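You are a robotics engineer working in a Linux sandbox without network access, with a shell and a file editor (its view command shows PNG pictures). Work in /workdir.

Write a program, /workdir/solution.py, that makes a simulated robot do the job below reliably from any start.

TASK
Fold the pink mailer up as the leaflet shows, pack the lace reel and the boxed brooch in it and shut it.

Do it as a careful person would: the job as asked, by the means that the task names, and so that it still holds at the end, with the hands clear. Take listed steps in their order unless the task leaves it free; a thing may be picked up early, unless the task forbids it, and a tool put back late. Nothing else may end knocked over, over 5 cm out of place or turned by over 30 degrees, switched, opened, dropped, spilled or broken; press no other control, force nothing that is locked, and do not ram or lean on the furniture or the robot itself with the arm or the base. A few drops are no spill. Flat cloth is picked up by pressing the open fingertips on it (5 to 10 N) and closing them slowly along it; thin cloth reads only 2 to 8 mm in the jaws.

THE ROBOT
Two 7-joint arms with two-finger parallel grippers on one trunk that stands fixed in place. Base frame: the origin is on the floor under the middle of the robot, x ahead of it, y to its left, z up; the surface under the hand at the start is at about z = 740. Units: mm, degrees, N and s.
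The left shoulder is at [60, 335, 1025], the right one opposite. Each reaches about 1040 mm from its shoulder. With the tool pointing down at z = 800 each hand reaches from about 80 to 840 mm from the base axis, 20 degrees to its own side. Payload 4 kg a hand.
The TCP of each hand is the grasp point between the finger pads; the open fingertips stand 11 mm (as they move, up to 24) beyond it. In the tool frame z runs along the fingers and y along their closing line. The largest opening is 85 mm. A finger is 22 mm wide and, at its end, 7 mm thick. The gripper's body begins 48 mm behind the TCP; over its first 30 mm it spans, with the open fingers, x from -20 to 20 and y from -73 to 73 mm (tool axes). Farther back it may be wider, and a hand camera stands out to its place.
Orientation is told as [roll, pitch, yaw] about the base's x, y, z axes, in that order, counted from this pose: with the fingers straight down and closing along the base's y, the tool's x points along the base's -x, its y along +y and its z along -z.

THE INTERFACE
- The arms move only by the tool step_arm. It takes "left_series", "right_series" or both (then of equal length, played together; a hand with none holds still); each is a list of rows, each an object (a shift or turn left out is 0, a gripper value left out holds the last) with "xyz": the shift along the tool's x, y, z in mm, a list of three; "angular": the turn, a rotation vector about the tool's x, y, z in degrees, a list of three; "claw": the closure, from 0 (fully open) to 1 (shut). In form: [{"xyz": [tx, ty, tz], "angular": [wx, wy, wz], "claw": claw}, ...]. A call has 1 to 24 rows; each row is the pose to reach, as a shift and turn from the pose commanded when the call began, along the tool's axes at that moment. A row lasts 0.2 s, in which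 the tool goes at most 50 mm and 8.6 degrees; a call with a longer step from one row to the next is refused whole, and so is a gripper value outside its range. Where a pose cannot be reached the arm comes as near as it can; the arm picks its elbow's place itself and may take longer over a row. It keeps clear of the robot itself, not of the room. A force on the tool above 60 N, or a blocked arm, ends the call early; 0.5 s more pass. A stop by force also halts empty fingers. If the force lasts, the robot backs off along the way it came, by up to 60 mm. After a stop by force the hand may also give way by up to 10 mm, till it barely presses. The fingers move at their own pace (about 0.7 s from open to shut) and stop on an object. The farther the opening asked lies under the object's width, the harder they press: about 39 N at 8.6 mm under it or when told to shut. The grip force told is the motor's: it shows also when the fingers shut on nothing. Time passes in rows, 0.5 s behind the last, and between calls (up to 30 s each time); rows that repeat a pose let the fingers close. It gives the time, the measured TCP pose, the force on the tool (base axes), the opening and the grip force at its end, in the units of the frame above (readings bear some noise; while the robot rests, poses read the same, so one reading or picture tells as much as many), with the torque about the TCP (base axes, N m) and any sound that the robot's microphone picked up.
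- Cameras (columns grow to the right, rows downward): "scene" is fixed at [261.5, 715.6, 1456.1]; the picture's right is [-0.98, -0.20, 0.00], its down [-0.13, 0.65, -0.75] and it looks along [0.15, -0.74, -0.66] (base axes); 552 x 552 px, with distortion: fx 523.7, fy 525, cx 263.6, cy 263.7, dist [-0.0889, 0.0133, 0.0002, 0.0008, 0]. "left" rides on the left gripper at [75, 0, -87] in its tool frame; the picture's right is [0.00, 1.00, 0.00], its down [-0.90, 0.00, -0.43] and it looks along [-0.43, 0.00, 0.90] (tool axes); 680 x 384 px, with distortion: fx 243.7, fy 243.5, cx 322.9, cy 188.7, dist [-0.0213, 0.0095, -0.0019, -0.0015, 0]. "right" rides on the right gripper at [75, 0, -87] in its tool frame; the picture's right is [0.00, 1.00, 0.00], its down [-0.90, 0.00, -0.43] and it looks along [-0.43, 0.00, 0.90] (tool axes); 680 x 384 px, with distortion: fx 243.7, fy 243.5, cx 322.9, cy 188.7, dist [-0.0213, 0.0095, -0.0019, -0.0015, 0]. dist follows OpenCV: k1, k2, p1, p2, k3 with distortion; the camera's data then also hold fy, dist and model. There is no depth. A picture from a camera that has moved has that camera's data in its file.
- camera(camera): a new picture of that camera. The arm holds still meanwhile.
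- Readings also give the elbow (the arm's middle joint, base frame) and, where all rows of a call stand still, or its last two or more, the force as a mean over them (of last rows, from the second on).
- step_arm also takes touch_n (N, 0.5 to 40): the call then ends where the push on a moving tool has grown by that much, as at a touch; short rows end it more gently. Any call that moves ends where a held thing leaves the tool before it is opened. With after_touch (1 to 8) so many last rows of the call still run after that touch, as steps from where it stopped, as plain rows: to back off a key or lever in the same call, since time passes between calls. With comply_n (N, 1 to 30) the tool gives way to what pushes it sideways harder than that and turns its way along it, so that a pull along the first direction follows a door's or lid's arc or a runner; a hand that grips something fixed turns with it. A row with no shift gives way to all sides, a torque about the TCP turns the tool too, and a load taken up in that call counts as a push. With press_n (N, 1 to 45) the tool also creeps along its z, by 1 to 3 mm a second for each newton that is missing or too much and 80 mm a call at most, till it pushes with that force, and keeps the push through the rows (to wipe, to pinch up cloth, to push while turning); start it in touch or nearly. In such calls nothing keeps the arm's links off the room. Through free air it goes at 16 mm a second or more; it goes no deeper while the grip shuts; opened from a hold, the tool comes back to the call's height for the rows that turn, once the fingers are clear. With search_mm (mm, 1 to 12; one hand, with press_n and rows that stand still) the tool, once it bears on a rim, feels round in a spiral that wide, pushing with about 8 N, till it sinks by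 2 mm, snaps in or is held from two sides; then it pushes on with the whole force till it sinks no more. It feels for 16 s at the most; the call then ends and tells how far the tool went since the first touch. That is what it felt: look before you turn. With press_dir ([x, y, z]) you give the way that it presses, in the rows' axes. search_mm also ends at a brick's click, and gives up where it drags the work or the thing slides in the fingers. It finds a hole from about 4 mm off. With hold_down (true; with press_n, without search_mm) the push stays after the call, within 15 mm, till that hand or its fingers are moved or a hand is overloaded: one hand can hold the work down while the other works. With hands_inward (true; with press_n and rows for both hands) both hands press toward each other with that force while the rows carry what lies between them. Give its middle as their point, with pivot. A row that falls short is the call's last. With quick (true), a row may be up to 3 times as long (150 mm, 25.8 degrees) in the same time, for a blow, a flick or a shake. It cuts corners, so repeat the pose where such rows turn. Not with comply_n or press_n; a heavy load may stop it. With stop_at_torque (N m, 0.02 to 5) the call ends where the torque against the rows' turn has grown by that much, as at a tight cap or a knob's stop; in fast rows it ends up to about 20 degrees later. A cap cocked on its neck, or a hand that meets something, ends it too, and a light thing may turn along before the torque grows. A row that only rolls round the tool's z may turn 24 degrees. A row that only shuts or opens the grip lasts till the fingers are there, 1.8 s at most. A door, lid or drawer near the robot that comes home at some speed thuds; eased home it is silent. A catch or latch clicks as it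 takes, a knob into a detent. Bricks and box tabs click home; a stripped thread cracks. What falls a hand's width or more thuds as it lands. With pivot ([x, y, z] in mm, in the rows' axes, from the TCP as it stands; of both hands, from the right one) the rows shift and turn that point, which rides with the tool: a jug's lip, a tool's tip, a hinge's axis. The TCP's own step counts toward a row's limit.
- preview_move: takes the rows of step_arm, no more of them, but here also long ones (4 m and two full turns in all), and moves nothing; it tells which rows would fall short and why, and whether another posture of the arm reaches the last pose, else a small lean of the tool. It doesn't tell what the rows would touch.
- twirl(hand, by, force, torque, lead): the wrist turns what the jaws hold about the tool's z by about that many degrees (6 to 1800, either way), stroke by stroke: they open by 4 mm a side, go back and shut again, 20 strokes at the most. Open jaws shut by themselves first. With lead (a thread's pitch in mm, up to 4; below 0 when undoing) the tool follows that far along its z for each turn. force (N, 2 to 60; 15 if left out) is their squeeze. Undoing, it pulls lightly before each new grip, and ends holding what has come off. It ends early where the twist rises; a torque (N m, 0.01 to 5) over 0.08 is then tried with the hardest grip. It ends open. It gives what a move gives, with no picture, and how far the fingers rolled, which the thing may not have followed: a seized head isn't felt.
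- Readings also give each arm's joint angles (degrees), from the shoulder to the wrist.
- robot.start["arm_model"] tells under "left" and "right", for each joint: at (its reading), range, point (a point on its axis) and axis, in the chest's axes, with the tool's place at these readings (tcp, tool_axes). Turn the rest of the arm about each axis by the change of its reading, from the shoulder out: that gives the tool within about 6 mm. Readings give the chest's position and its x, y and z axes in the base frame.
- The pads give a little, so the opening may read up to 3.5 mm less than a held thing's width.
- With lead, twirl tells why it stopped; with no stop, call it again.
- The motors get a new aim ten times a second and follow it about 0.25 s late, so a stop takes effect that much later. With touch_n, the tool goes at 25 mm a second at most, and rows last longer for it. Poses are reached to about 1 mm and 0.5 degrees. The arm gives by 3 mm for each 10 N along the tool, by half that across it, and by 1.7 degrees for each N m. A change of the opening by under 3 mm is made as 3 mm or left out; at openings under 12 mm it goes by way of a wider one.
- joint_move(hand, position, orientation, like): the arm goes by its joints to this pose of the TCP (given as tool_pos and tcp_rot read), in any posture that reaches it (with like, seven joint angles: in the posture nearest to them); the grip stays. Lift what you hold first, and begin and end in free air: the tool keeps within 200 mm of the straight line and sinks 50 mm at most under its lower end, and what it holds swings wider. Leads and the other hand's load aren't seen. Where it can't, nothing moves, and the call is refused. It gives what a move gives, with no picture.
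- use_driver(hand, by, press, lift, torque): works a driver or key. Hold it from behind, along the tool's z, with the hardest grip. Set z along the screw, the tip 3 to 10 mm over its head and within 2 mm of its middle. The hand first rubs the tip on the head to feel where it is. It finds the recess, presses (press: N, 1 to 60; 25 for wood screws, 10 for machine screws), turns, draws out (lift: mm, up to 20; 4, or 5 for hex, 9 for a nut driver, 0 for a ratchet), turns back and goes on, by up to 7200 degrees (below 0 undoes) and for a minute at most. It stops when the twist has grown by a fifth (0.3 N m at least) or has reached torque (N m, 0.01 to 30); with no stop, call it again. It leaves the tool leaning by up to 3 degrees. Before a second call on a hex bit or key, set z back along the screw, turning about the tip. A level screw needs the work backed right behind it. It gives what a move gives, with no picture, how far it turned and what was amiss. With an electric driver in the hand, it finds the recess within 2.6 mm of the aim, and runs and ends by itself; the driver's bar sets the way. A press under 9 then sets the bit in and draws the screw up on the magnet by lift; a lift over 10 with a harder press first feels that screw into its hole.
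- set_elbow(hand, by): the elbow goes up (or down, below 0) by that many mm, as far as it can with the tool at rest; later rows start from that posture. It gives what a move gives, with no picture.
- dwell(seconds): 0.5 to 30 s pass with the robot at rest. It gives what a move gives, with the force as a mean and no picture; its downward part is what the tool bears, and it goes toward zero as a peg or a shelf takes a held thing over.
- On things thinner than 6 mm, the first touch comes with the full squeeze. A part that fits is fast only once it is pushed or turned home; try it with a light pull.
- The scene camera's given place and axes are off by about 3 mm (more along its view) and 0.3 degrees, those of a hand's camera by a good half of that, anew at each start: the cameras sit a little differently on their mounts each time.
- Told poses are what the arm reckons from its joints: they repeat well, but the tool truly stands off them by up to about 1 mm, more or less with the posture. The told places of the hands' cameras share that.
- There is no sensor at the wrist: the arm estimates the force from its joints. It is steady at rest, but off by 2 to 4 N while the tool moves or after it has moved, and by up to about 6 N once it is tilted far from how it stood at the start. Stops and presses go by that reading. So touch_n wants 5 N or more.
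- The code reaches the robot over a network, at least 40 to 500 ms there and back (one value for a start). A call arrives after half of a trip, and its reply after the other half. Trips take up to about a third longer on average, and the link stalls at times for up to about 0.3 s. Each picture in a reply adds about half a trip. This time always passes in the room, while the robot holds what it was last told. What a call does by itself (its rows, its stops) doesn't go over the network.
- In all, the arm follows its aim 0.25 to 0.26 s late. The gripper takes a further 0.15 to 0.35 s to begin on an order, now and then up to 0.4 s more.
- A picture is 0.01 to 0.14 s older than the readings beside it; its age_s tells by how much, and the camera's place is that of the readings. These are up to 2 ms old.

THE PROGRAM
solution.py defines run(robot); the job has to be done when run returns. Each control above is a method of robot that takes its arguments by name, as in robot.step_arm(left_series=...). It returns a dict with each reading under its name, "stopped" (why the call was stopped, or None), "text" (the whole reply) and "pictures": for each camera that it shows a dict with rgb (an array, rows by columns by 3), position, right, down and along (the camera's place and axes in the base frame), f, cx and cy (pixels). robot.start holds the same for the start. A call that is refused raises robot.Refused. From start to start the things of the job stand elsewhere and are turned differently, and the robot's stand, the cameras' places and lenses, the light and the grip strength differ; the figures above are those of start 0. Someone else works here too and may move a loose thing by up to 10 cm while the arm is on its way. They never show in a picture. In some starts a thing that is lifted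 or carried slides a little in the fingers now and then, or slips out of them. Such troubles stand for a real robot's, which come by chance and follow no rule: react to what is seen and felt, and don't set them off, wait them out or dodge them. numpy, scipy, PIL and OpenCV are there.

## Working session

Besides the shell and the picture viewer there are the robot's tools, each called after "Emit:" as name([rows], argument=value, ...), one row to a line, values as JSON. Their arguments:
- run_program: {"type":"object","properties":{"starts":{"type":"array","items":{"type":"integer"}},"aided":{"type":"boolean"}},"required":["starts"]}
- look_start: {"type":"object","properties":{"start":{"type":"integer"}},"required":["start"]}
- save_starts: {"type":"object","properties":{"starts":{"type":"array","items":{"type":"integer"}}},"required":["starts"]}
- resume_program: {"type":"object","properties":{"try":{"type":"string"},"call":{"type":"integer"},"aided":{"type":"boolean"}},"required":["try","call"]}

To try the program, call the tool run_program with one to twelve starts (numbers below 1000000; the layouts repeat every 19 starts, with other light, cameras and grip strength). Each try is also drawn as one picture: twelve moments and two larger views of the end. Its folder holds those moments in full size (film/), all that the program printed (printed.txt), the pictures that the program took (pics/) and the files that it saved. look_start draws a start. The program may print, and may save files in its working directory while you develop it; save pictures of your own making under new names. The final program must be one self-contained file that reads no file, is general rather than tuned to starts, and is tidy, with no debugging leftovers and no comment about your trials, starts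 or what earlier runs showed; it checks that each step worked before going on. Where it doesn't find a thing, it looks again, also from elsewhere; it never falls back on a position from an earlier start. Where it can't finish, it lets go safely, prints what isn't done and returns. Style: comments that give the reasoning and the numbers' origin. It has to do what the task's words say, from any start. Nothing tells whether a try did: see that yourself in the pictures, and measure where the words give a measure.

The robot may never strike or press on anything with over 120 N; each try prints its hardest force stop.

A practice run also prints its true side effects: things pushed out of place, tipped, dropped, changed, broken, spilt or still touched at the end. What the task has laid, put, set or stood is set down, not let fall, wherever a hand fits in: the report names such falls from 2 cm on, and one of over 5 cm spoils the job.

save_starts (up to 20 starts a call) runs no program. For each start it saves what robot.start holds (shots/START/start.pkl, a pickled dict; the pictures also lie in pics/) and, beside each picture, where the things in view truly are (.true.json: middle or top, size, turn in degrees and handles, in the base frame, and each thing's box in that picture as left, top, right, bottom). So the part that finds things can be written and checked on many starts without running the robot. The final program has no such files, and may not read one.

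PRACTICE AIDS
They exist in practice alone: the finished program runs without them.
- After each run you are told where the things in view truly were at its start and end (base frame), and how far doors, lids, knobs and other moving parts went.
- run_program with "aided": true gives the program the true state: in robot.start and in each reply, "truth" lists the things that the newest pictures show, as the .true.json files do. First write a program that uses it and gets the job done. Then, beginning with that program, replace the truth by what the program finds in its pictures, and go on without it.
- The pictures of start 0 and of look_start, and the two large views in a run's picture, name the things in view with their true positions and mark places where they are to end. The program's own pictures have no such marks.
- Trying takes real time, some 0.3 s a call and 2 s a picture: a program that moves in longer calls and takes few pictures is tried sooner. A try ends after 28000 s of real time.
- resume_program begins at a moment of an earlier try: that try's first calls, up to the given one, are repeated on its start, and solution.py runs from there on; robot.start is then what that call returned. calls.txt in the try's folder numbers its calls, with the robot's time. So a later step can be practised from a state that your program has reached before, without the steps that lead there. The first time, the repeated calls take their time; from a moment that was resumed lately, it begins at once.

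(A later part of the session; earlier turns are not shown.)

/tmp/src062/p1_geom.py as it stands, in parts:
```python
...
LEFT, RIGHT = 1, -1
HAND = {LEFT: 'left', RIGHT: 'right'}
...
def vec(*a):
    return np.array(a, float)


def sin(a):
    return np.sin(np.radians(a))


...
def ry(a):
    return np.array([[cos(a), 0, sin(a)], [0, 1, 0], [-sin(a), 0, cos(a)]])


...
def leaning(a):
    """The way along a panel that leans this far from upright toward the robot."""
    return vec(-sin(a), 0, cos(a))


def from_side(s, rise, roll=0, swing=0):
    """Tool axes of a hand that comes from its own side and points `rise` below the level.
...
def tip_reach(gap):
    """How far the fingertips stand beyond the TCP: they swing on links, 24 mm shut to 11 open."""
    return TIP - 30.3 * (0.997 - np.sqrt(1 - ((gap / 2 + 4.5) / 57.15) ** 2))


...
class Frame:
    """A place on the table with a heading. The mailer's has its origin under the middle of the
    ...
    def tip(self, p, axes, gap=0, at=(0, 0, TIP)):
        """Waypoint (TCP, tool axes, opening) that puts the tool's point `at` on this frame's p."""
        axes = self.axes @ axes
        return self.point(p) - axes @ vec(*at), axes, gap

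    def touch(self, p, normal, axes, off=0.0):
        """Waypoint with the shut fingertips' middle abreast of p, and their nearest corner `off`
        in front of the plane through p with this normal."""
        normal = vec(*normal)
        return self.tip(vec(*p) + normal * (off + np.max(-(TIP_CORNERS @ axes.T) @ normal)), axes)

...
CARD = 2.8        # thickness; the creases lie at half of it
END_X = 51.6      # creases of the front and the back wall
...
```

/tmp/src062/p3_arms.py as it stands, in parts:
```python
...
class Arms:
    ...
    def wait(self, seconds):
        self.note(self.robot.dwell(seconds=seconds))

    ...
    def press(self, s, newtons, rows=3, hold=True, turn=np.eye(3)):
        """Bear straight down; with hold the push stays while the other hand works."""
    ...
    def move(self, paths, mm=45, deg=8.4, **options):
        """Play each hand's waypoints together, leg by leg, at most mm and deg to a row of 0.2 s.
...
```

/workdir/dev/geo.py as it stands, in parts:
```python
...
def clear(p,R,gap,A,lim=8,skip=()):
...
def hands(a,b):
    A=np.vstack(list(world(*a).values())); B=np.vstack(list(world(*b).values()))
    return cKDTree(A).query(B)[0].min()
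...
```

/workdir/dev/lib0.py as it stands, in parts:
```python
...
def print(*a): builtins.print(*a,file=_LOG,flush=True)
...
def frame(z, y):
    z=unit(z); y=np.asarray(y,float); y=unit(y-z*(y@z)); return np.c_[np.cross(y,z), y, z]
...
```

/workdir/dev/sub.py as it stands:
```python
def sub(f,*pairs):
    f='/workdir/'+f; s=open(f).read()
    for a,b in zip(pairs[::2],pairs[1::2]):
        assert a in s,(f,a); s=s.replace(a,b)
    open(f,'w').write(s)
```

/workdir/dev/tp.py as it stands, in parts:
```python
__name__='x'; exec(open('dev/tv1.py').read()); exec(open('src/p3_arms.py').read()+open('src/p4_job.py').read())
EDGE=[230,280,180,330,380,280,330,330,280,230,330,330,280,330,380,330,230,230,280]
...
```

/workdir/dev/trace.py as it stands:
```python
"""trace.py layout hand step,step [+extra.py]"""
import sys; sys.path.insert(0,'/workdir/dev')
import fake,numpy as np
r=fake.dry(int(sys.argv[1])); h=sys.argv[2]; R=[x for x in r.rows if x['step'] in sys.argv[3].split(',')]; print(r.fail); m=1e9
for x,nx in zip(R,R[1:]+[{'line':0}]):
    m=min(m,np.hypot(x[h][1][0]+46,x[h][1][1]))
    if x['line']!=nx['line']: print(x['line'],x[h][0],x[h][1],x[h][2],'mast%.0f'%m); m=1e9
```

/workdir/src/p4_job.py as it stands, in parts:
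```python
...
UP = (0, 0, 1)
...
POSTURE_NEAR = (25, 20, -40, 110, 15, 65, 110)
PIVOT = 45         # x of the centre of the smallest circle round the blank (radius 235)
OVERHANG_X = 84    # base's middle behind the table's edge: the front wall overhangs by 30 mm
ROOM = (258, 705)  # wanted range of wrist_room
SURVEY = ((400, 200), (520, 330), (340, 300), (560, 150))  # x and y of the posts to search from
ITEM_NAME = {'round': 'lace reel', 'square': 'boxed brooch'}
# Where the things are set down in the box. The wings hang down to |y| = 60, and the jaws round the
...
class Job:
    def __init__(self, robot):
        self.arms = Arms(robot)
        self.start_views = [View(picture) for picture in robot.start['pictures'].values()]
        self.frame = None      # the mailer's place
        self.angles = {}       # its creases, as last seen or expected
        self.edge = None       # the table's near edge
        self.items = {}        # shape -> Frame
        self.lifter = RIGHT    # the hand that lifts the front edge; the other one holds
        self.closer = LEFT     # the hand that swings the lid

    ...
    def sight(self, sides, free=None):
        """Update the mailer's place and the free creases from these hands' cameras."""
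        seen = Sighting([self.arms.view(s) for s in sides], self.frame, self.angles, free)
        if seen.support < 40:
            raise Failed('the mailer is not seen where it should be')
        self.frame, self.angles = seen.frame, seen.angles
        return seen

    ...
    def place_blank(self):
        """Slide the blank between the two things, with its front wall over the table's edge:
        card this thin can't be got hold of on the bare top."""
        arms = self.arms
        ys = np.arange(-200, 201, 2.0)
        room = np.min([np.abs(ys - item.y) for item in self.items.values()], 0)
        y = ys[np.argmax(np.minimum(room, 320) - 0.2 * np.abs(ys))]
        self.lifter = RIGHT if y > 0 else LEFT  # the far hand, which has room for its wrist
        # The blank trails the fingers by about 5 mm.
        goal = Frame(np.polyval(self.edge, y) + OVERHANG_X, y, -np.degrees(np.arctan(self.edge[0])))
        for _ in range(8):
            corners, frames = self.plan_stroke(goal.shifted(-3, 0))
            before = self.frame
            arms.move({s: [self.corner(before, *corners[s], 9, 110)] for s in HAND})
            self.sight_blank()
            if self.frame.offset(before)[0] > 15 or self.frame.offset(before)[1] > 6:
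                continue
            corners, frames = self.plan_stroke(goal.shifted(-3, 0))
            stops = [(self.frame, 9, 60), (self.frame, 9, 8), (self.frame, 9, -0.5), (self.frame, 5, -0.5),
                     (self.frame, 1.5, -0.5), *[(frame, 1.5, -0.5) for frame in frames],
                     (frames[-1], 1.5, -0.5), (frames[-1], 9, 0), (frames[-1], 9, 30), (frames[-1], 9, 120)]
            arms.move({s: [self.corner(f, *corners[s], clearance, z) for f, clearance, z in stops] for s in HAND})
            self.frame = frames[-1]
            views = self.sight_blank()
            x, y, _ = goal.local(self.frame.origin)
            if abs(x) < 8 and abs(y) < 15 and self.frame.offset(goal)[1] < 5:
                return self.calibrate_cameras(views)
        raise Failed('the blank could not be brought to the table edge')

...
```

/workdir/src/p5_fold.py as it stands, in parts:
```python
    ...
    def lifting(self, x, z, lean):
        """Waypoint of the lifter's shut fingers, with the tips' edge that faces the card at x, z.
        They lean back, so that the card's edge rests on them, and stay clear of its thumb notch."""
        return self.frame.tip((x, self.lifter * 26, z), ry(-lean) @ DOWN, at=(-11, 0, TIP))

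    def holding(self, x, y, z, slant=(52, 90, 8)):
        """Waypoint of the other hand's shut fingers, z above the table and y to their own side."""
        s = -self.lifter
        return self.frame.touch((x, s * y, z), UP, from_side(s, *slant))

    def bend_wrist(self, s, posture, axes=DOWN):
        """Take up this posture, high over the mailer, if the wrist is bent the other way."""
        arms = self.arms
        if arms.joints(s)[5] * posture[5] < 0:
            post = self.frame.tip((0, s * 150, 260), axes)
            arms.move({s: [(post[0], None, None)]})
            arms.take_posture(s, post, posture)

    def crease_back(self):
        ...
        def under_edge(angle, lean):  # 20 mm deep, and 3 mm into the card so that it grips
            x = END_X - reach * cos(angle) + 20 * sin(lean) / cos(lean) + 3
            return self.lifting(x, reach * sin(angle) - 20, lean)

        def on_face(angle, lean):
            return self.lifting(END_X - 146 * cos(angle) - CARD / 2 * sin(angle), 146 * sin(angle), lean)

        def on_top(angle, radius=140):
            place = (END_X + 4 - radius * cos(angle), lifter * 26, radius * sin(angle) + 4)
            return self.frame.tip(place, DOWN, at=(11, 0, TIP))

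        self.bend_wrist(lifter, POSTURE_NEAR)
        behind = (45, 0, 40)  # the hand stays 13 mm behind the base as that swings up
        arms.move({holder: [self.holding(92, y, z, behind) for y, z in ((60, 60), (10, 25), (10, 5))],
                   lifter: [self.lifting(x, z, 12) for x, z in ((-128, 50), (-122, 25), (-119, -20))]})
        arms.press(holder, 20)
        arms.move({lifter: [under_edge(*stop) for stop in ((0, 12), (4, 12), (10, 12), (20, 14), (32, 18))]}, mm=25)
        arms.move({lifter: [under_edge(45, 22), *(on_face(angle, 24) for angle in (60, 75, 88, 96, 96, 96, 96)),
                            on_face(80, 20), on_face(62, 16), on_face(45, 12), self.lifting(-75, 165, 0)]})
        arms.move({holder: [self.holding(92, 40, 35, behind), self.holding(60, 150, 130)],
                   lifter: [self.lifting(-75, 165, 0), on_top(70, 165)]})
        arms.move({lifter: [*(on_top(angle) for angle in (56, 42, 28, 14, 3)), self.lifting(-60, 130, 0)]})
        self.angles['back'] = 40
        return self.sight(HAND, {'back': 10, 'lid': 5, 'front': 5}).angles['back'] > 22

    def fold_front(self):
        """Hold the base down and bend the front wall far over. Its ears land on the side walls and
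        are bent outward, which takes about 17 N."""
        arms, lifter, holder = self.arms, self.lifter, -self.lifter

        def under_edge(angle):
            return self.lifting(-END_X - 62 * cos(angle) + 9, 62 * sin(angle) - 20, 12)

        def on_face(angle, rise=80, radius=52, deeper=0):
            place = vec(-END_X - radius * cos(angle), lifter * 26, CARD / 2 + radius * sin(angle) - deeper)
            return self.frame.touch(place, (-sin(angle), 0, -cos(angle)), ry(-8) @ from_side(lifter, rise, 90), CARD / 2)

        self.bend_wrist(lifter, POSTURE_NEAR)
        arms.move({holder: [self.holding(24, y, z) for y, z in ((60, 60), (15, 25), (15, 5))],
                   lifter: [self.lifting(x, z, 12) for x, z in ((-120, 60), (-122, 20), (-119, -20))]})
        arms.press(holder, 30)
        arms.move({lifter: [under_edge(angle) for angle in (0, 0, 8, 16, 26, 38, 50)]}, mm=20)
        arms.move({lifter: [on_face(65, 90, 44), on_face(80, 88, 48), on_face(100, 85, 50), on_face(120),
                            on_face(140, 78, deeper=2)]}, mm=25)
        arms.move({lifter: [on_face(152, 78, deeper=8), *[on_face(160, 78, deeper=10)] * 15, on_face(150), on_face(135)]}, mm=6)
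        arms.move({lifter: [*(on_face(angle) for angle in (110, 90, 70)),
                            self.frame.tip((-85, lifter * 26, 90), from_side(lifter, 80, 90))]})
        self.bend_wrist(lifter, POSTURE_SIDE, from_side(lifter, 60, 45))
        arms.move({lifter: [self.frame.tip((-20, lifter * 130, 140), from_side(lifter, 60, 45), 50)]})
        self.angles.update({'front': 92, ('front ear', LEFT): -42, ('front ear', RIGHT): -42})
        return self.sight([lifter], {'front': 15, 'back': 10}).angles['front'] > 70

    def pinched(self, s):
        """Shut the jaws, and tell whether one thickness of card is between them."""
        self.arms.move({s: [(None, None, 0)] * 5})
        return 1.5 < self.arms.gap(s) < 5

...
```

```bash
cd /workdir; python - <<'E'
exec(open('dev/sub.py').read())
sub('src/p4_job.py','''OVERHANG_X = 84    # base's middle behind the table's edge: the front wall overhangs by 30 mm
''','''OVERHANG_X = 84    # base's middle behind the table's edge: the front wall overhangs by 30 mm
NEAREST_EDGE = 215 # the robot's plate is level with the table and ends at x = 163: nearer, no hand fits between
FLUSH_X = 142      # base's middle behind such an edge: a finger can stand before the front wall
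''','''        self.edge = None       # the table's near edge
''','''        self.edge = None       # the table's near edge
        self.overhang = True   # whether there is room for the blank to overhang it
''','''        # The blank trails the fingers by about 5 mm.
        goal = Frame(np.polyval(self.edge, y) + OVERHANG_X, y, -np.degrees(np.arctan(self.edge[0])))
''','''        edge = np.polyval(self.edge, y)
        self.overhang = edge > NEAREST_EDGE
        goal = Frame(edge + (OVERHANG_X if self.overhang else FLUSH_X), y, -np.degrees(np.arctan(self.edge[0])))
        # The blank trails the fingers by about 5 mm.
''')
sub('src/p5_fold.py','''    def fold_front(self):
''','''    def crease_on_table(self):
        """The same with no overhang. One open pad presses on the front edge and lifts it by friction,
        far enough for the crease to keep it off the table. The second time, the pad goes under it.
        The jaws then pinch the front wall and set the base down under it, which creases that wall too."""
        arms, s, holder = self.arms, self.lifter, -self.lifter
        reach = END_X + 113.5

        def pad(angle, radius, lean, gap, below=0):
            """The near pad's tip at this angle and radius about the back crease."""
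            place = vec(END_X, s * 40, CARD / 2) + radius * leaning(90 - angle) - below * leaning(-angle)
            return self.frame.tip(place, ry(-lean) @ from_side(s, 90), gap, at=(0, s * gap / 2, tip_reach(gap)))

        def on_wall(angle, gap=0, z=30):
            """The jaws round the upright front wall, z above its crease, with the base at this angle."""
            return self.frame.tip(vec(END_X, s * 40, z + CARD / 2) + 2 * END_X * leaning(90 - angle), from_side(s, 90), gap)

        arms.move({holder: [self.holding(92, y, z, BEHIND) for y, z in ((60, 60), (10, 25), (10, 5))],
                   s: [pad(0, reach + 9, 5, 85, below) for below in (-90, -40, -8)]})
        arms.press(holder, 30)
        arms.move({s: [pad(0, reach + 6, 5, 85, 2), pad(0, reach - 4, 5, 85, 2)]}, mm=4)
        # The hand turns with the card, or the edge would roll off the pad's end.
        arms.move({s: [pad(angle, reach - 4, 5 - angle, 85, 2) for angle in (0, 2, 5, 10, 16, 23, 30, 30, 30, 23, 18)]}, mm=10)
        arms.move({s: [pad(18, reach + 22, -13, 85, 2), pad(15, reach + 22, 20, 70), pad(6, reach + 15, 20, 70)]})
        arms.move({s: [pad(angle, reach - 8, 22, 70, 18) for angle in (11, 15, 22, 32, 45)]}, mm=25)
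        arms.move({s: [pad(60, 146, 22, 60, 2), pad(75, 140, 14, 45, 2), pad(90, 134, 0, 30, 2), on_wall(90)]}, mm=25)
        if not self.pinched(s):
            arms.move({s: [on_wall(90, 85), on_wall(60, 85, 100)], holder: [(None, None, 0)] + [self.holding(60, 150, 130)]})
            self.sight(HAND, {'back': 10})
            return False
        arms.wait(2)
        arms.move({s: [on_wall(angle) for angle in (75, 60, 48)]}, mm=20)
        arms.move({holder: [self.holding(92, 40, 35, BEHIND), self.holding(60, 150, 130)]})
        arms.move({s: [on_wall(angle) for angle in (36, 24, 12, 1)]}, mm=20)
        arms.move({s: [on_wall(0, 60)] * 3 + [on_wall(0, 60, 100), self.lifting(-60, 130, 0)]})
        self.angles.update({'back': 38, 'front': 45})
        return self.sight(HAND, {'back': 10, 'lid': 5, 'front': 10}).angles['back'] > 22

    def fold_front(self):
''','''        self.bend_wrist(lifter, POSTURE_NEAR)
        behind = (45, 0, 40)  # the hand stays 13 mm behind the base as that swings up
        arms.move({holder: [self.holding(92, y, z, behind)''','''        self.bend_wrist(lifter, POSTURE_NEAR)
        if not self.overhang:
            return self.crease_on_table()
        arms.move({holder: [self.holding(92, y, z, BEHIND)''','self.holding(92, 40, 35, behind)','self.holding(92, 40, 35, BEHIND)',
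'''        arms.move({holder: [self.holding(24, y, z) for y, z in ((60, 60), (15, 25), (15, 5))],
                   lifter: [self.lifting(x, z, 12) for x, z in ((-120, 60), (-122, 20), (-119, -20))]})
        arms.press(holder, 30)
        arms.move({lifter: [under_edge(angle) for angle in (0, 0, 8, 16, 26, 38, 50)]}, mm=20)
''','''        first = 0 if self.overhang else 26
        arms.move({holder: [self.holding(24, y, z) for y, z in ((60, 60), (15, 25), (15, 5))],
                   lifter: [self.lifting(x, z, 12) for x, z in ((-120, 80), (-122, 20), (-119, 62 * sin(first) - 20))]})
        arms.press(holder, 30)
        arms.move({lifter: [under_edge(angle) for angle in (0, 0, 8, 16, 26, 38, 50) if angle >= first]}, mm=20)
''')
sub('src/p4_job.py','''ROOM = (258''','''BEHIND = (45, 0, 40)  # slant of a hand that holds the back wall down: 13 mm behind the base when that is upright
ROOM = (258''')
E
cat > /tmp/g.py <<'E'
exec(''.join(open(f).read() for f in sorted(__import__('glob').glob('src/p[1-6]*.py'))))
import sys; sys.path.insert(0,'dev'); import geo
s=LEFT; F=Frame(0,0,0); reach=165.1
def L(w): return (w[0]-vec(0,0,740),w[1],w[2])
def pad(angle, radius, lean, gap, below=0):
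    place = vec(END_X, s * 40, CARD / 2) + radius * leaning(90 - angle) - below * leaning(-angle)
    return F.tip(place, ry(-lean) @ from_side(s, 90), gap, at=(0, s * gap / 2, tip_reach(gap)))
def on_wall(angle, gap=0, z=30): return F.tip(vec(END_X, s * 40, z + CARD / 2) + 2 * END_X * leaning(90 - angle), from_side(s, 90), gap)
H=L(F.touch((92,-s*10,2.8),UP,from_side(-s,*BEHIND)))
for w in [pad(0,161,5,85,2),pad(16,161,-11,85,2),pad(23,161,-18,85,2),pad(30,161,-25,85,2),pad(45,157,22,70,18),pad(60, 146, 22, 60, 2), pad(75, 140, 14, 45, 2), pad(90, 134, 0, 30, 2), on_wall(90),on_wall(75)]:
    print(round(geo.hands(L(w),H)),end=' ')
print(geo.clear(*L(on_wall(0,60)),{'fw':90,'bw':38}))
E
python /tmp/g.py; python dev/fake.py 2;python dev/trace.py 2 left crease_back,fold_front
```

```text
90 74 55 36 90 65 48 32 42 55 
2 edge 180 y0 73 lifter 1 closer 1 t359 crease_ba:l fold_fron:l! | place_blank r: lim[4] | second_roll l: mast131 | let_go_of_box l: mast138 | pack_reel l: mast111

bend_wrist:809 [ 64.  -1.  57. 126. 133. -59. -70.] [  68.  333. 1446.] [ 319.  295. 1261.] mast308
take_posture:606 [  7.  11. -41. 102.   7.  70. 130.] [ 134.  327. 1439.] [ 319.   96. 1333.] mast373
crease_on_table:860 [ 60.  37.  -9. 120.  26.  23.  -1.] [ 193.  112. 1360.] [ 211.  -14. 1072.] mast264
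crease_on_table:862 [ 60.  37.  -9. 120.  26.  23.  -1.] [ 193.  112. 1360.] [ 211.  -14. 1072.] mast264
crease_on_table:863 [ 58.  39.  -8. 119.  27.  22.   0.] [ 204.  107. 1352.] [ 224.  -14. 1062.] mast264
crease_on_table:865 [ 32.  43. -30. 107.  13.  42.  24.] [ 305.  184. 1335.] [ 330.  -14. 1092.] mast272
crease_on_table:866 [ 85.  34.   6. 125.  45.  24. -32.] [  84.   93. 1372.] [ 113.  -14. 1078.] mast160
crease_on_table:867 [ 74.  24.   0. 120.  38.  36. -15.] [ 112.  165. 1409.] [ 158.  -14. 1154.] mast151
crease_on_table:868 [ 39.  31. -13.  96.   8.  55.  35.] [ 229.  201. 1388.] [ 371.  -14. 1208.] mast238
pinched:911 [ 39.  31. -13.  96.   8.  55.  35.] [ 229.  201. 1388.] [ 371.  -14. 1208.] mast341
crease_on_table:874 [ 45.  28. -14. 106.   9.  47.  27.] [ 204.  194. 1396.] [ 302.  -14. 1182.] mast316
crease_on_table:875 [ 45.  28. -14. 106.   9.  47.  27.] [ 204.  194. 1396.] [ 302.  -14. 1182.] mast316
crease_on_table:876 [ 51.  35. -11. 114.  12.  32.  20.] [ 215.  148. 1371.] [ 267.  -14. 1107.] mast300
crease_on_table:877 [ 34.  29. -39. 107.  23.  52.  95.] [ 231.  222. 1394.] [ 248.  -28. 1204.] mast300
fold_front:895 [ 67.  38. -18. 122.  52.  30.  51.] [ 166.   94. 1357.] [ 120.  -28. 1071.] mast232
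fold_front:897 [ 67.  38. -18. 122.  52.  30.  51.] [ 166.   94. 1357.] [ 120.  -28. 1071.] mast232
fold_front:898 [ 59.  36. -21. 120.  49.  33.  60.] [ 191.  121. 1366.] [ 157.  -28. 1091.] mast239
fold_front:899 [ 38.  33. -24. 123.  50.  17.  77.] [ 244.  193. 1378.] [ 257.   41. 1102.] mast303
fold_front:901 [ 38.  33. -26. 122.  48.  21.  78.] [ 244.  194. 1378.] [ 252.   30. 1110.] mast343
fold_front:902 [ 28.  30. -44. 120.  32.  32.  88.] [ 247.  241. 1391.] [ 234.   30. 1158.] mast300
bend_wrist:809 [-32.  12. -75. 108.   5.  62. 136.] [ 125.  382. 1438.] [ 319.  162. 1326.] mast398
take_posture:606 [ 54.  -2.  39. 122. 146. -57. -42.] [  59.  343. 1446.] [ 319.  263. 1289.] mast359
fold_front:905 [ 51.  13.  37. 137. 118. -43.  -9.] [ 129.  255. 1433.] [ 299.  243. 1169.] mast310
```

```bash
cd /workdir && wc -l src/*.py && cat src/p5_fold.py
```

```text
  181 src/p1_geom.py
  290 src/p2_vision.py
  138 src/p3_arms.py
  181 src/p4_job.py
  312 src/p5_fold.py
  261 src/p6_pack.py
   66 src/p7_run.py
 1429 total

    # -- The back wall and the front wall -----------------------------------------------------------

    def lifting(self, x, z, lean):
        """Waypoint of the lifter's shut fingers, with the tips' edge that faces the card at x, z.
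        They lean back, so that the card's edge rests on them, and stay clear of its thumb notch."""
        return self.frame.tip((x, self.lifter * 26, z), ry(-lean) @ DOWN, at=(-11, 0, TIP))

    def holding(self, x, y, z, slant=(52, 90, 8)):
        """Waypoint of the other hand's shut fingers, z above the table and y to their own side."""
        s = -self.lifter
        return self.frame.touch((x, s * y, z), UP, from_side(s, *slant))

    def bend_wrist(self, s, posture, axes=DOWN):
        """Take up this posture, high over the mailer, if the wrist is bent the other way."""
        arms = self.arms
        if arms.joints(s)[5] * posture[5] < 0:
            post = self.frame.tip((0, s * 150, 260), axes)
            arms.move({s: [(post[0], None, None)]})
            arms.take_posture(s, post, posture)

    def crease_back(self):
        """Hold the back wall down, swing the base up by the overhanging edge, and tip the blank
        back on its base: the back wall and the lid then stand off the table."""
        arms, lifter, holder = self.arms, self.lifter, -self.lifter
        reach = END_X + 113.5  # from the back crease to the front edge

        def under_edge(angle, lean):  # 20 mm deep, and 3 mm into the card so that it grips
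            x = END_X - reach * cos(angle) + 20 * sin(lean) / cos(lean) + 3
            return self.lifting(x, reach * sin(angle) - 20, lean)

        def on_face(angle, lean):
            return self.lifting(END_X - 146 * cos(angle) - CARD / 2 * sin(angle), 146 * sin(angle), lean)

        def on_top(angle, radius=140):
            place = (END_X + 4 - radius * cos(angle), lifter * 26, radius * sin(angle) + 4)
            return self.frame.tip(place, DOWN, at=(11, 0, TIP))

        self.bend_wrist(lifter, POSTURE_NEAR)
        if not self.overhang:
            return self.crease_on_table()
        arms.move({holder: [self.holding(92, y, z, BEHIND) for y, z in ((60, 60), (10, 25), (10, 5))],
                   lifter: [self.lifting(x, z, 12) for x, z in ((-128, 50), (-122, 25), (-119, -20))]})
        arms.press(holder, 20)
        arms.move({lifter: [under_edge(*stop) for stop in ((0, 12), (4, 12), (10, 12), (20, 14), (32, 18))]}, mm=25)
        arms.move({lifter: [under_edge(45, 22), *(on_face(angle, 24) for angle in (60, 75, 88, 96, 96, 96, 96)),
                            on_face(80, 20), on_face(62, 16), on_face(45, 12), self.lifting(-75, 165, 0)]})
        arms.move({holder: [self.holding(92, 40, 35, BEHIND), self.holding(60, 150, 130)],
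                   lifter: [self.lifting(-75, 165, 0), on_top(70, 165)]})
        arms.move({lifter: [*(on_top(angle) for angle in (56, 42, 28, 14, 3)), self.lifting(-60, 130, 0)]})
        self.angles['back'] = 40
        return self.sight(HAND, {'back': 10, 'lid': 5, 'front': 5}).angles['back'] > 22

    def crease_on_table(self):
        """The same with no overhang. One open pad presses on the front edge and lifts it by friction,
        far enough for the crease to keep it off the table. The second time, the pad goes under it.
        The jaws then pinch the front wall and set the base down under it, which creases that wall too."""
        arms, s, holder = self.arms, self.lifter, -self.lifter
        reach = END_X + 113.5

        def pad(angle, radius, lean, gap, below=0):
            """The near pad's tip at this angle and radius about the back crease."""
            place = vec(END_X, s * 40, CARD / 2) + radius * leaning(90 - angle) - below * leaning(-angle)
            return self.frame.tip(place, ry(-lean) @ from_side(s, 90), gap, at=(0, s * gap / 2, tip_reach(gap)))

        def on_wall(angle, gap=0, z=30):
            """The jaws round the upright front wall, z above its crease, with the base at this angle."""
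            return self.frame.tip(vec(END_X, s * 40, z + CARD / 2) + 2 * END_X * leaning(90 - angle), from_side(s, 90), gap)

        arms.move({holder: [self.holding(92, y, z, BEHIND) for y, z in ((60, 60), (10, 25), (10, 5))],
                   s: [pad(0, reach + 9, 5, 85, below) for below in (-90, -40, -8)]})
        arms.press(holder, 30)
        arms.move({s: [pad(0, reach + 6, 5, 85, 2), pad(0, reach - 4, 5, 85, 2)]}, mm=4)
        # The hand turns with the card, or the edge would roll off the pad's end.
        arms.move({s: [pad(angle, reach - 4, 5 - angle, 85, 2) for angle in (0, 2, 5, 10, 16, 23, 30, 30, 30, 23, 18)]}, mm=10)
        arms.move({s: [pad(18, reach + 22, -13, 85, 2), pad(15, reach + 22, 20, 70), pad(6, reach + 15, 20, 70)]})
        arms.move({s: [pad(angle, reach - 8, 22, 70, 18) for angle in (11, 15, 22, 32, 45)]}, mm=25)
        arms.move({s: [pad(60, 146, 22, 60, 2), pad(75, 140, 14, 45, 2), pad(90, 134, 0, 30, 2), on_wall(90)]}, mm=25)
        if not self.pinched(s):
            arms.move({s: [on_wall(90, 85), on_wall(60, 85, 100)], holder: [(None, None, 0)] + [self.holding(60, 150, 130)]})
            self.sight(HAND, {'back': 10})
            return False
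        arms.wait(2)
        arms.move({s: [on_wall(angle) for angle in (75, 60, 48)]}, mm=20)
        arms.move({holder: [self.holding(92, 40, 35, BEHIND), self.holding(60, 150, 130)]})
        arms.move({s: [on_wall(angle) for angle in (36, 24, 12, 1)]}, mm=20)
        arms.move({s: [on_wall(0, 60)] * 3 + [on_wall(0, 60, 100), self.lifting(-60, 130, 0)]})
        self.angles.update({'back': 38, 'front': 45})
        return self.sight(HAND, {'back': 10, 'lid': 5, 'front': 10}).angles['back'] > 22

    def fold_front(self):
        """Hold the base down and bend the front wall far over. Its ears land on the side walls and
        are bent outward, which takes about 17 N."""
        arms, lifter, holder = self.arms, self.lifter, -self.lifter

        def under_edge(angle):
            return self.lifting(-END_X - 62 * cos(angle) + 9, 62 * sin(angle) - 20, 12)

        def on_face(angle, rise=80, radius=52, deeper=0):
            place = vec(-END_X - radius * cos(angle), lifter * 26, CARD / 2 + radius * sin(angle) - deeper)
            return self.frame.touch(place, (-sin(angle), 0, -cos(angle)), ry(-8) @ from_side(lifter, rise, 90), CARD / 2)

        self.bend_wrist(lifter, POSTURE_NEAR)
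        first = 0 if self.overhang else 26
        arms.move({holder: [self.holding(24, y, z) for y, z in ((60, 60), (15, 25), (15, 5))],
                   lifter: [self.lifting(x, z, 12) for x, z in ((-120, 80), (-122, 20), (-119, 62 * sin(first) - 20))]})
        arms.press(holder, 30)
        arms.move({lifter: [under_edge(angle) for angle in (0, 0, 8, 16, 26, 38, 50) if angle >= first]}, mm=20)
        arms.move({lifter: [on_face(65, 90, 44), on_face(80, 88, 48), on_face(100, 85, 50), on_face(120),
                            on_face(140, 78, deeper=2)]}, mm=25)
        arms.move({lifter: [on_face(152, 78, deeper=8), *[on_face(160, 78, deeper=10)] * 15, on_face(150), on_face(135)]}, mm=6)
        arms.move({lifter: [*(on_face(angle) for angle in (110, 90, 70)),
                            self.frame.tip((-85, lifter * 26, 90), from_side(lifter, 80, 90))]})
        self.bend_wrist(lifter, POSTURE_SIDE, from_side(lifter, 60, 45))
        arms.move({lifter: [self.frame.tip((-20, lifter * 130, 140), from_side(lifter, 60, 45), 50)]})
        self.angles.update({'front': 92, ('front ear', LEFT): -42, ('front ear', RIGHT): -42})
        return self.sight([lifter], {'front': 15, 'back': 10}).angles['front'] > 70

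    def pinched(self, s):
        """Shut the jaws, and tell whether one thickness of card is between them."""
        self.arms.move({s: [(None, None, 0)] * 5})
        return 1.5 < self.arms.gap(s) < 5

    def bear_down(self, s, newtons=20):
        """Press the mailer on the table by a pinched wall. The pads slide from about the grip force
        on, unless a fingertip stands on the base. The push tips the hand up by a degree, which
        would lift the far side, so the hand dips against that."""
        if self.arms.pose(s)[0][2] > TABLE_Z + 30:
            newtons = min(newtons, 0.65 * self.arms.squeeze(s))
        self.arms.press(s, newtons, turn=rx(s * newtons / 18))

    def hold_back_wall(self):
        """Slide the open jaws over the back wall's flat ear, raise the wall and pinch it. That hand
        then holds the mailer, and keeps the wall square, which the side wall needs to roll over.
        The inner fingertip stands on the base; at this slant the hand's body just clears the side
        flap, and its camera the wing."""
        arms, s, holder = self.arms, self.lifter, -self.lifter

        def astride(angle, x, y, gap, z=32):
            axes = ry(90 - angle) @ from_side(s, 23)
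            return self.frame.tip((END_X + x, s * y, z), axes, gap, at=(0, 0, tip_reach(gap)))

        arms.move({s: [self.frame.tip((20, s * 150, 120), from_side(s, 45, 15), 50),
                       self.frame.tip((76, s * 170, 90), from_side(s, 30, -18), 50), astride(70, 28, 150, 50)],
                   holder: [self.holding(20, 18, 14), self.holding(-24, 30, 12), self.holding(-24, 30, 4)]})
        arms.press(holder, 20)
        arms.move({s: [astride(70, 28, 90, 50)]})
        arms.move({s: [astride(74, 5, 88, 50), astride(80, -12, 76, 50), astride(90, -21, 66, 50)]}, mm=15)
        arms.move({s: [astride(90, -14, 66, 34, 24), astride(90, -6, 66, 18, 17), astride(90, 0, 66, 0, 13)]})
        if not self.pinched(s):
            arms.grip(s, 50)
            arms.move({s: [astride(90, 0, 150, 50)]})
            self.sight([s], {'back': 10})
            return False
        arms.move({holder: [self.holding(-22, 60, 60), self.frame.tip((20, holder * 150, 130), from_side(holder, 45, 45, 8))]})
        self.angles['back'] = 90
        return True

    def move_in(self):
        """Drag the mailer from the edge to where both wrists have room to come from the sides."""
        arms, s, old = self.arms, self.lifter, self.frame
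        self.frame = Frame(max(np.polyval(self.edge, old.y) + 120, 430), old.y, 0)
        position, axes = arms.pose(s)
        end = self.frame.point(old.local(position)), self.frame.axes @ old.axes.T @ axes
        arms.move({s: [(position + vec(0, 0, 1.5), axes, 0), (end[0] + vec(0, 0, 1.5), end[1], 0), (*end, 0)],
                   -s: [(None, None, 0), self.side_post(-s)]}, mm=30)
        self.bear_down(s)
        self.sight([-s], {'front': 10, 'lid': 5})
        return 1.5 < arms.gap(s) < 5

    # -- Ears and side walls ------------------------------------------------------------------------

    def side_post(self, s):
        """Waypoint from which this hand's camera sees the whole mailer."""
        return self.frame.tip((-10, s * 215, 100), from_side(s, 40, 0, -8))

    def mind_elbow(self, s):
        """At the side post, take up the posture again if the elbow has wandered off."""
        if np.abs(np.subtract(self.arms.joints(s), POSTURE_SIDE))[[2, 5]].max() > 18:
            self.arms.take_posture(s, self.side_post(s), POSTURE_SIDE)

    def swing_flap(self, s, end, crease_y, z, axes, peak, start_x=84, longer=0, hold=0):
        """Carry a flap of the wall at this end (+1 back, -1 front) round its upright crease with the
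        shut fingers, and go out the same way: farther out, its tip would catch on the pads.
        A crease yields to 5 N, so more than that at the peak tells that the fingers got stuck."""
        arms = self.arms

        def at(x, y, higher=0):
            return self.frame.tip((end * x, s * y, z + higher), axes)

        def behind(angle):
            radius = longer + np.interp(angle, (10, 85, 110, 165), (35, 30, 39, 39))
            place = (end * (END_X + 1 - radius * sin(angle)), s * (crease_y + radius * cos(angle)), z)
            return self.frame.touch(place, (end * cos(angle), s * sin(angle), 0), axes, CARD / 2)

        angles = [angle for angle in (10, 35, 60, 85, 110, 130, 150) if angle < peak] + [peak]
        arms.move({s: [at(start_x, 150, 11), at(start_x - 2, 112), *map(behind, angles)]}, mm=30)
        free = arms.load(s) < 14
        if hold:
            arms.wait(hold)
        arms.move({s: [*(behind(angle) for angle in angles[:3:-1] + [100]), at(21, crease_y + 26), at(21, 145, 8)]}, mm=30)
        return free

    def poking(self, s, x):
        """Waypoints that push the ear at x in to 100 degrees. It then rests at the top of its
        friction's range; under 75 degrees its foot would stand on the side wall and lock it."""
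        return [self.frame.tip((x, s * y, z), from_side(s, 28)) for y, z in ((135, 22), (100, 17), (81, 17), (135, 22))]

    def fold_ears(self, s):
        """The ears are pushed at their feet: higher up, the push would tip their wall."""
        arms = self.arms
        self.mind_elbow(s)
        for name, end, swing, start_x in (('back ear', 1, -16, 84), ('front ear', -1, 10, 112)):
            if self.angles.get((name, s), 0) < 60:
                free = self.swing_flap(s, end, EAR_Y, 16.5, from_side(s, 28, 0, swing), 165, start_x, hold=0.5)
                self.angles[name, s] = 84 if free else 45
                if not free:
                    break
        arms.move({s: [self.side_post(s)]})
        ears = [(name, s) for name in ('back ear', 'front ear')]
        seen = self.sight([s], {'front': 3, **{ear: 15 for ear in ears if self.angles[ear] > 60}})
        if any(seen.angles[ear] < 60 for ear in ears):
            return False
        # The hand has brushed the back ear while at the front one. And until the first side wall
        # is up, the front wall isn't held and has sunk back a little.
        stops = ((-84, 130), (-84, 66), (-66, 66), (-60, 66), (-60, 66), (-74, 66), (-74, 150)) if s != self.lifter else ()
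        arms.move({s: [self.frame.tip((20, s * 150, 40), from_side(s, 28)), *self.poking(s, 20),
                       *(self.frame.tip((x, s * y, 42), from_side(s, 28)) for x, y in stops)]})
        self.angles['front'] = 90
        return True

    def raise_side(self, s):
        """The holder tips the mailer so that a finger gets under the side flap. The finger raises
        it till the outer wall lies on the ears, and goes on to break the crease at the wall's top."""
        arms, holder = self.arms, -s

        def at(y, z, rise):
            return self.frame.tip((-22, s * y, z), from_side(s, rise))

        def behind(angle, radius, rise, slope):
            """At this angle and radius about the foot crease, against card of this slope."""
            place = (-22, s * (SIDE_Y + radius * cos(angle)), CARD / 2 + radius * sin(angle))
            return self.frame.touch(place, (0, s * sin(slope), -cos(slope)), from_side(s, rise), CARD / 2)

        # It tips about its far edge, the other side's wall or flat flap, and so by 50 mm at the near one.
        far, tilt = (SIDE_Y, 10) if self.angles.get(('outer', holder), 0) else (214, 6.7)
        position, axes = arms.pose(holder)
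        pivot, turn = self.frame.point((0, holder * far, 0)), self.frame.axes @ rx(s * tilt) @ self.frame.axes.T
        tipped = pivot + turn @ (position + vec(0, 0, 1) - pivot), turn @ axes, 0
        arms.move({s: [at(236, 70, 36), at(228, 26, 33)], holder: [tipped]}, deg=3)
        arms.move({s: [at(194, 12, 33)]})
        arms.move({holder: [(position - vec(0, 0, 1), axes, 0)]}, deg=3)
        self.bear_down(holder)
        arms.move({s: [behind(*stop) for stop in ((25, 101, 30, 40), (40, 99, 28, 60), (55, 97, 30, 80),
                                                  (70, 95, 35, 95), (85, 93, 40, 110), (100, 91, 45, 130),
                                                  (112, 88, 50, 150), (120, 80, 60, 170), (125, 70, 65, 190))]}, mm=20)
        arms.move({s: [at(55, 85, 60), at(90, 95, 50), at(140, 90, 42), self.side_post(s)]})
        self.angles.update({('outer', s): 47, ('top', s): 45})
        seen = self.sight_creases(s, {('outer', s): 10, ('top', s): 10, ('inner', s): 5})
        if seen['outer', s] < 15:
            arms.move({s: [self.frame.tip((0, s * 140, 60), from_side(s, 28)), *self.poking(s, 20), *self.poking(s, -20),
                           self.frame.tip((0, s * 140, 60), from_side(s, 28)), self.side_post(s)]})
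        return seen['outer', s] > 25 and seen['top', s] > 20

    def roll_side(self, s):
        """One open finger raises the outer wall again, the other rolls the inner wall over the
        ears; then the jaws shut on the double wall, and a push on its top sends the tab home."""
        arms, upright = self.arms, ry(-15) @ DOWN  # the lean keeps the hand off the lid

        def outer_finger(y, z, rise, gap):
            axes = ry(-15) @ from_side(s, rise, 90)
            return self.frame.tip((-5, s * y, z), axes, gap, at=(0, s * gap / 2, tip_reach(gap)))

        def above(x, y, z, gap=0):
            return self.frame.tip((x, s * y, z), upright, gap)

        clicks = arms.clicks
        arms.move({s: [self.side_post(s)]})
        self.mind_elbow(s)
        arms.move({s: [outer_finger(205, 50, 38, 50)]})
        arms.move({s: [outer_finger(y, z, 38, 50) for y, z in ((195, 38), (165, 42), (135, 46), (110, 47), (86, 46))]}, mm=30)
        arms.move({s: [outer_finger(85.5, *stop) for stop in ((44, 60, 50), (38, 75, 45), (32, 90, 40), (27, 90, 34))]}, mm=20)
        arms.move({s: [outer_finger(85, 25, 90, 22)] * 2 + [above(-5, 80, 23)] * 5}, mm=20)
        rolled = 6 < arms.gap(s) < 13  # outer wall, ear and inner wall
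        arms.move({s: [above(-5, 78, 23, 30)] * 3 + [above(-25, 78, 90, 30)]})
        if rolled:
            arms.move({s: [above(-10, 78, 95)] * 2 + [above(0, 78, 72)]})
            arms.press(s, 14, rows=8, hold=False)
            if arms.clicks == clicks:
                arms.press(s, 24, rows=6, hold=False)
            arms.move({s: [above(-10, 76, 100)]})
        self.angles.update({('outer', s): 90, ('top', s): 90, ('inner', s): 90})
        return rolled and arms.clicks > clicks

    def change_hands(self):
        """The free hand pinches the front wall, and the other lets go of the back wall."""
        arms, s = self.arms, -self.lifter

        def astride(y, z):
            return self.frame.tip((-END_X - 1, s * y, z), from_side(s, 60), 35)

        arms.move({s: [self.frame.tip((-30, s * 75, 125), from_side(s, 70, 45), 35), astride(44, 80), astride(20, 36)]})
        if not self.pinched(s):
            arms.grip(s, 35)
            arms.move({s: [astride(50, 90), self.side_post(s)]})
            self.sight([s], {'front': 10})
            return False
        self.bear_down(s)
        arms.release(-s, 30)
        arms.move({-s: [self.frame.tip((54, -s * 150, 38), from_side(-s, 23), 30), self.side_post(-s)]})
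        self.sight([-s], {('front ear', -s): 10})
        return True
```

```bash
cd /workdir && cat src/p4_job.py
```

```text
# ---------------------------------------------------------------------------------------------
# The job
#
# A crease gives at about 0.16 N m and springs back to 0.52 (at once) or 0.59 (held for a few
# seconds) of the angle that it was bent to; friction lets it rest up to 14 degrees below that.
# So flaps that have to stay square by themselves are bent to 160 or 170 degrees. The mailer weighs
# next to nothing: one hand always holds it down while the other folds.
# ---------------------------------------------------------------------------------------------

UP = (0, 0, 1)
# Joint angles for a hand from above and from the side: the elbow is up and a little inward, and the
# wrist is bent backward. Bent forward, the last joint's stop would force the elbow out to the wall.
POSTURE_ABOVE = (44, 26, 41, 85, 162, -93, 0)
POSTURE_SIDE = (5, 46, 40, 115, 108, -84, -13)
# For a hand close in front of the robot, with the wrist bent forward: that keeps the elbow off the mast.
POSTURE_NEAR = (25, 20, -40, 110, 15, 65, 110)
PIVOT = 45         # x of the centre of the smallest circle round the blank (radius 235)
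OVERHANG_X = 84    # base's middle behind the table's edge: the front wall overhangs by 30 mm
NEAREST_EDGE = 215 # the robot's plate is level with the table and ends at x = 163: nearer, no hand fits between
FLUSH_X = 142      # base's middle behind such an edge: a finger can stand before the front wall
BEHIND = (45, 0, 40)  # slant of a hand that holds the back wall down: 13 mm behind the base when that is upright
ROOM = (258, 705)  # wanted range of wrist_room
SURVEY = ((400, 200), (520, 330), (340, 300), (560, 150))  # x and y of the posts to search from
ITEM_NAME = {'round': 'lace reel', 'square': 'boxed brooch'}
# Where the things are set down in the box. The wings hang down to |y| = 60, and the jaws round the
# brooch need room beside the reel, so they hold it in front of its middle. Both sink inward by 3 mm.
SLOT = {'round': (20, 29), 'square': (-10, 35)}
GRIP_X = {'round': 0, 'square': -11}
# The open hand's outermost points from the TCP: fingertips, links, camera and the block behind it.
HAND_CORNERS = np.array([(0, y * s, z) for s in HAND for y, z in ((50, 10), (73, -25), (73, -60))]
                        + [(70, 0, -85), (102, 0, -100), (-55, 0, -100)], float)


class Job:
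    def __init__(self, robot):
        self.arms = Arms(robot)
        self.start_views = [View(picture) for picture in robot.start['pictures'].values()]
        self.frame = None      # the mailer's place
        self.angles = {}       # its creases, as last seen or expected
        self.edge = None       # the table's near edge
        self.overhang = True   # whether there is room for the blank to overhang it
        self.items = {}        # shape -> Frame
        self.lifter = RIGHT    # the hand that lifts the front edge; the other one holds
        self.closer = LEFT     # the hand that swings the lid

    # -- Looking --------------------------------------------------------------------------------

    def sight(self, sides, free=None):
        """Update the mailer's place and the free creases from these hands' cameras."""
        seen = Sighting([self.arms.view(s) for s in sides], self.frame, self.angles, free)
        if seen.support < 40:
            raise Failed('the mailer is not seen where it should be')
        self.frame, self.angles = seen.frame, seen.angles
        return seen

    def sight_creases(self, s, free):
        """Update only the creases, where the mailer is held and too little of it shows to place it by."""
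        self.angles = Sighting([self.arms.view(s)], self.frame, self.angles, free, sway=1.5).angles
        return self.angles

    def survey(self):
        """Find the blank, the table's edge and the two things."""
        arms = self.arms
        views, blank = list(self.start_views), None
        for x, y in SURVEY:
            # Pitched back, the cameras look almost straight down and see the edge too.
            posts = {s: (vec(x, s * y, 1030), ry(18) @ DOWN, 85) for s in HAND}
            flipped = [s for s in HAND if arms.joints(s)[5] > 0]
            arms.move({s: [(vec(x, arms.pose(s)[0][1], 1030), None, 85) if s in flipped else posts[s]] for s in HAND})
            for s in flipped:
                arms.take_posture(s, posts[s], POSTURE_ABOVE)
            above = [arms.view(s) for s in HAND]
            views += above
            blank = find_blank(above) or find_blank(views)
            self.edge = find_table_edge(above) if self.edge is None else self.edge
            self.items = {**self.items, **find_items(above)}
            if len(self.items) < 2:
                self.items = {**find_items(self.start_views), **self.items}
            if blank and self.edge is not None and len(self.items) == 2:
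                self.frame = Sighting(above, blank, {}).frame
                return True
        raise Failed('the blank, the table edge, the reel or the brooch was not found')

    # -- Bringing the blank to the table's edge ---------------------------------------------------

    @staticmethod
    def corner(frame, sx, sy, clearance, z):
        """Waypoint with the upright fingertips in the notch between an ear and a side wall."""
        axes = frame.axes.T @ DOWN
        half = (TIP_CORNERS[::2] @ axes.T).max(0)
        return frame.tip((sx * (53 + half[0] + clearance), sy * (128 + half[1] + clearance), z), axes)

    def plan_stroke(self, goal):
        """(corners by side, frames to pass) of the stroke that turns the blank nearest to the goal.

        Two fingers in opposite notches cage the blank. It is first slid to where it can turn
        clear of the things and with both fingers over the table, and then turned."""
        yaw = wrap(self.frame.yaw - goal.yaw)
        # The blank's circle and half a thing's diagonal make 275 mm.
        places = [place for place in (Frame(np.polyval(self.edge, goal.y) + 160, goal.y + y, goal.yaw) for y in (0, 35, -35))
                  if place.y == goal.y or all(place.offset(item)[0] > 275 for item in self.items.values())]

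        def between(a, b):
            count = int(max(a.offset(b)[0] / 22, a.offset(b)[1] / 6)) + 1
            return [Frame(a.x + f * (b.x - a.x), a.y + f * (b.y - a.y), a.yaw + f * wrap(b.yaw - a.yaw))
                    .shifted(-PIVOT, 0) for f in np.arange(1, count + 1) / count]

        def possible(corners, frames):
            for frame in frames:
                at = {s: self.corner(frame, *corners[s], 1.5, 0) for s in HAND}
                if at[LEFT][0][1] - at[RIGHT][0][1] < 70 or not all(  # the arms must not cross
                        ROOM[0] < wrist_room(s, at[s]) < ROOM[1]
                        and at[s][0][0] > np.polyval(self.edge, at[s][0][1]) + 8 for s in HAND):
                    return False
            return True

        start = self.frame.shifted(PIVOT, 0)
        for left in np.linspace(0, yaw, int(abs(yaw) / 3) + 2)[:-1]:
            for place in places:
                via = place.shifted(0, 0, yaw) if abs(yaw) > 12 else start
                end = place.shifted(0, 0, left) if left else goal.shifted(PIVOT, 0)
                frames = between(start, via) + between(via, end)
                for sx, sy in ((-self.lifter, 1), (self.lifter, 1), (1, -1), (-1, -1)):
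                    corners = {LEFT: (sx, sy), RIGHT: (-sx, -sy)}
                    if possible(corners, [self.frame] + frames):
                        return corners, frames
        raise Failed('the hands cannot reach round the blank')

    def sight_blank(self):
        """Look at the flat blank with both cameras, and search for it if it has been moved."""
        views = {s: self.arms.view(s) for s in HAND}
        both = list(views.values())
        guesses = [self.frame] + [frame for frame in [find_blank(both)] if frame]
        seen = max((Sighting(both, frame, {}) for frame in guesses), key=lambda seen: seen.support)
        if seen.support < 150:
            self.survey()
        else:
            self.frame = seen.frame
        return views

    def place_blank(self):
        """Slide the blank between the two things, with its front wall over the table's edge:
        card this thin can't be got hold of on the bare top."""
        arms = self.arms
        ys = np.arange(-200, 201, 2.0)
        room = np.min([np.abs(ys - item.y) for item in self.items.values()], 0)
        y = ys[np.argmax(np.minimum(room, 320) - 0.2 * np.abs(ys))]
        self.lifter = RIGHT if y > 0 else LEFT  # the far hand, which has room for its wrist
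        edge = np.polyval(self.edge, y)
        self.overhang = edge > NEAREST_EDGE
        goal = Frame(edge + (OVERHANG_X if self.overhang else FLUSH_X), y, -np.degrees(np.arctan(self.edge[0])))
        # The blank trails the fingers by about 5 mm.
        for _ in range(8):
            corners, frames = self.plan_stroke(goal.shifted(-3, 0))
            before = self.frame
            arms.move({s: [self.corner(before, *corners[s], 9, 110)] for s in HAND})
            self.sight_blank()
            if self.frame.offset(before)[0] > 15 or self.frame.offset(before)[1] > 6:
                continue
            corners, frames = self.plan_stroke(goal.shifted(-3, 0))
            stops = [(self.frame, 9, 60), (self.frame, 9, 8), (self.frame, 9, -0.5), (self.frame, 5, -0.5),
                     (self.frame, 1.5, -0.5), *[(frame, 1.5, -0.5) for frame in frames],
                     (frames[-1], 1.5, -0.5), (frames[-1], 9, 0), (frames[-1], 9, 30), (frames[-1], 9, 120)]
            arms.move({s: [self.corner(f, *corners[s], clearance, z) for f, clearance, z in stops] for s in HAND})
            self.frame = frames[-1]
            views = self.sight_blank()
            x, y, _ = goal.local(self.frame.origin)
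            if abs(x) < 8 and abs(y) < 15 and self.frame.offset(goal)[1] < 5:
                return self.calibrate_cameras(views)
        raise Failed('the blank could not be brought to the table edge')

    def calibrate_cameras(self, views):
        """The folds need the mailer's place to about 1.5 mm; a camera's mount alone is off by more."""
        arms = self.arms
        arms.move({s: [self.frame.tip((20, s * 170, 130), from_side(s, 50))] for s in HAND})
        mounts, frame, support = calibrate({s: [views[s], arms.view(s)] for s in HAND}, self.frame)
        if support < 400:
            raise Failed('the blank is not seen well enough')
        arms.mounts, self.frame = mounts, frame
        return True
```

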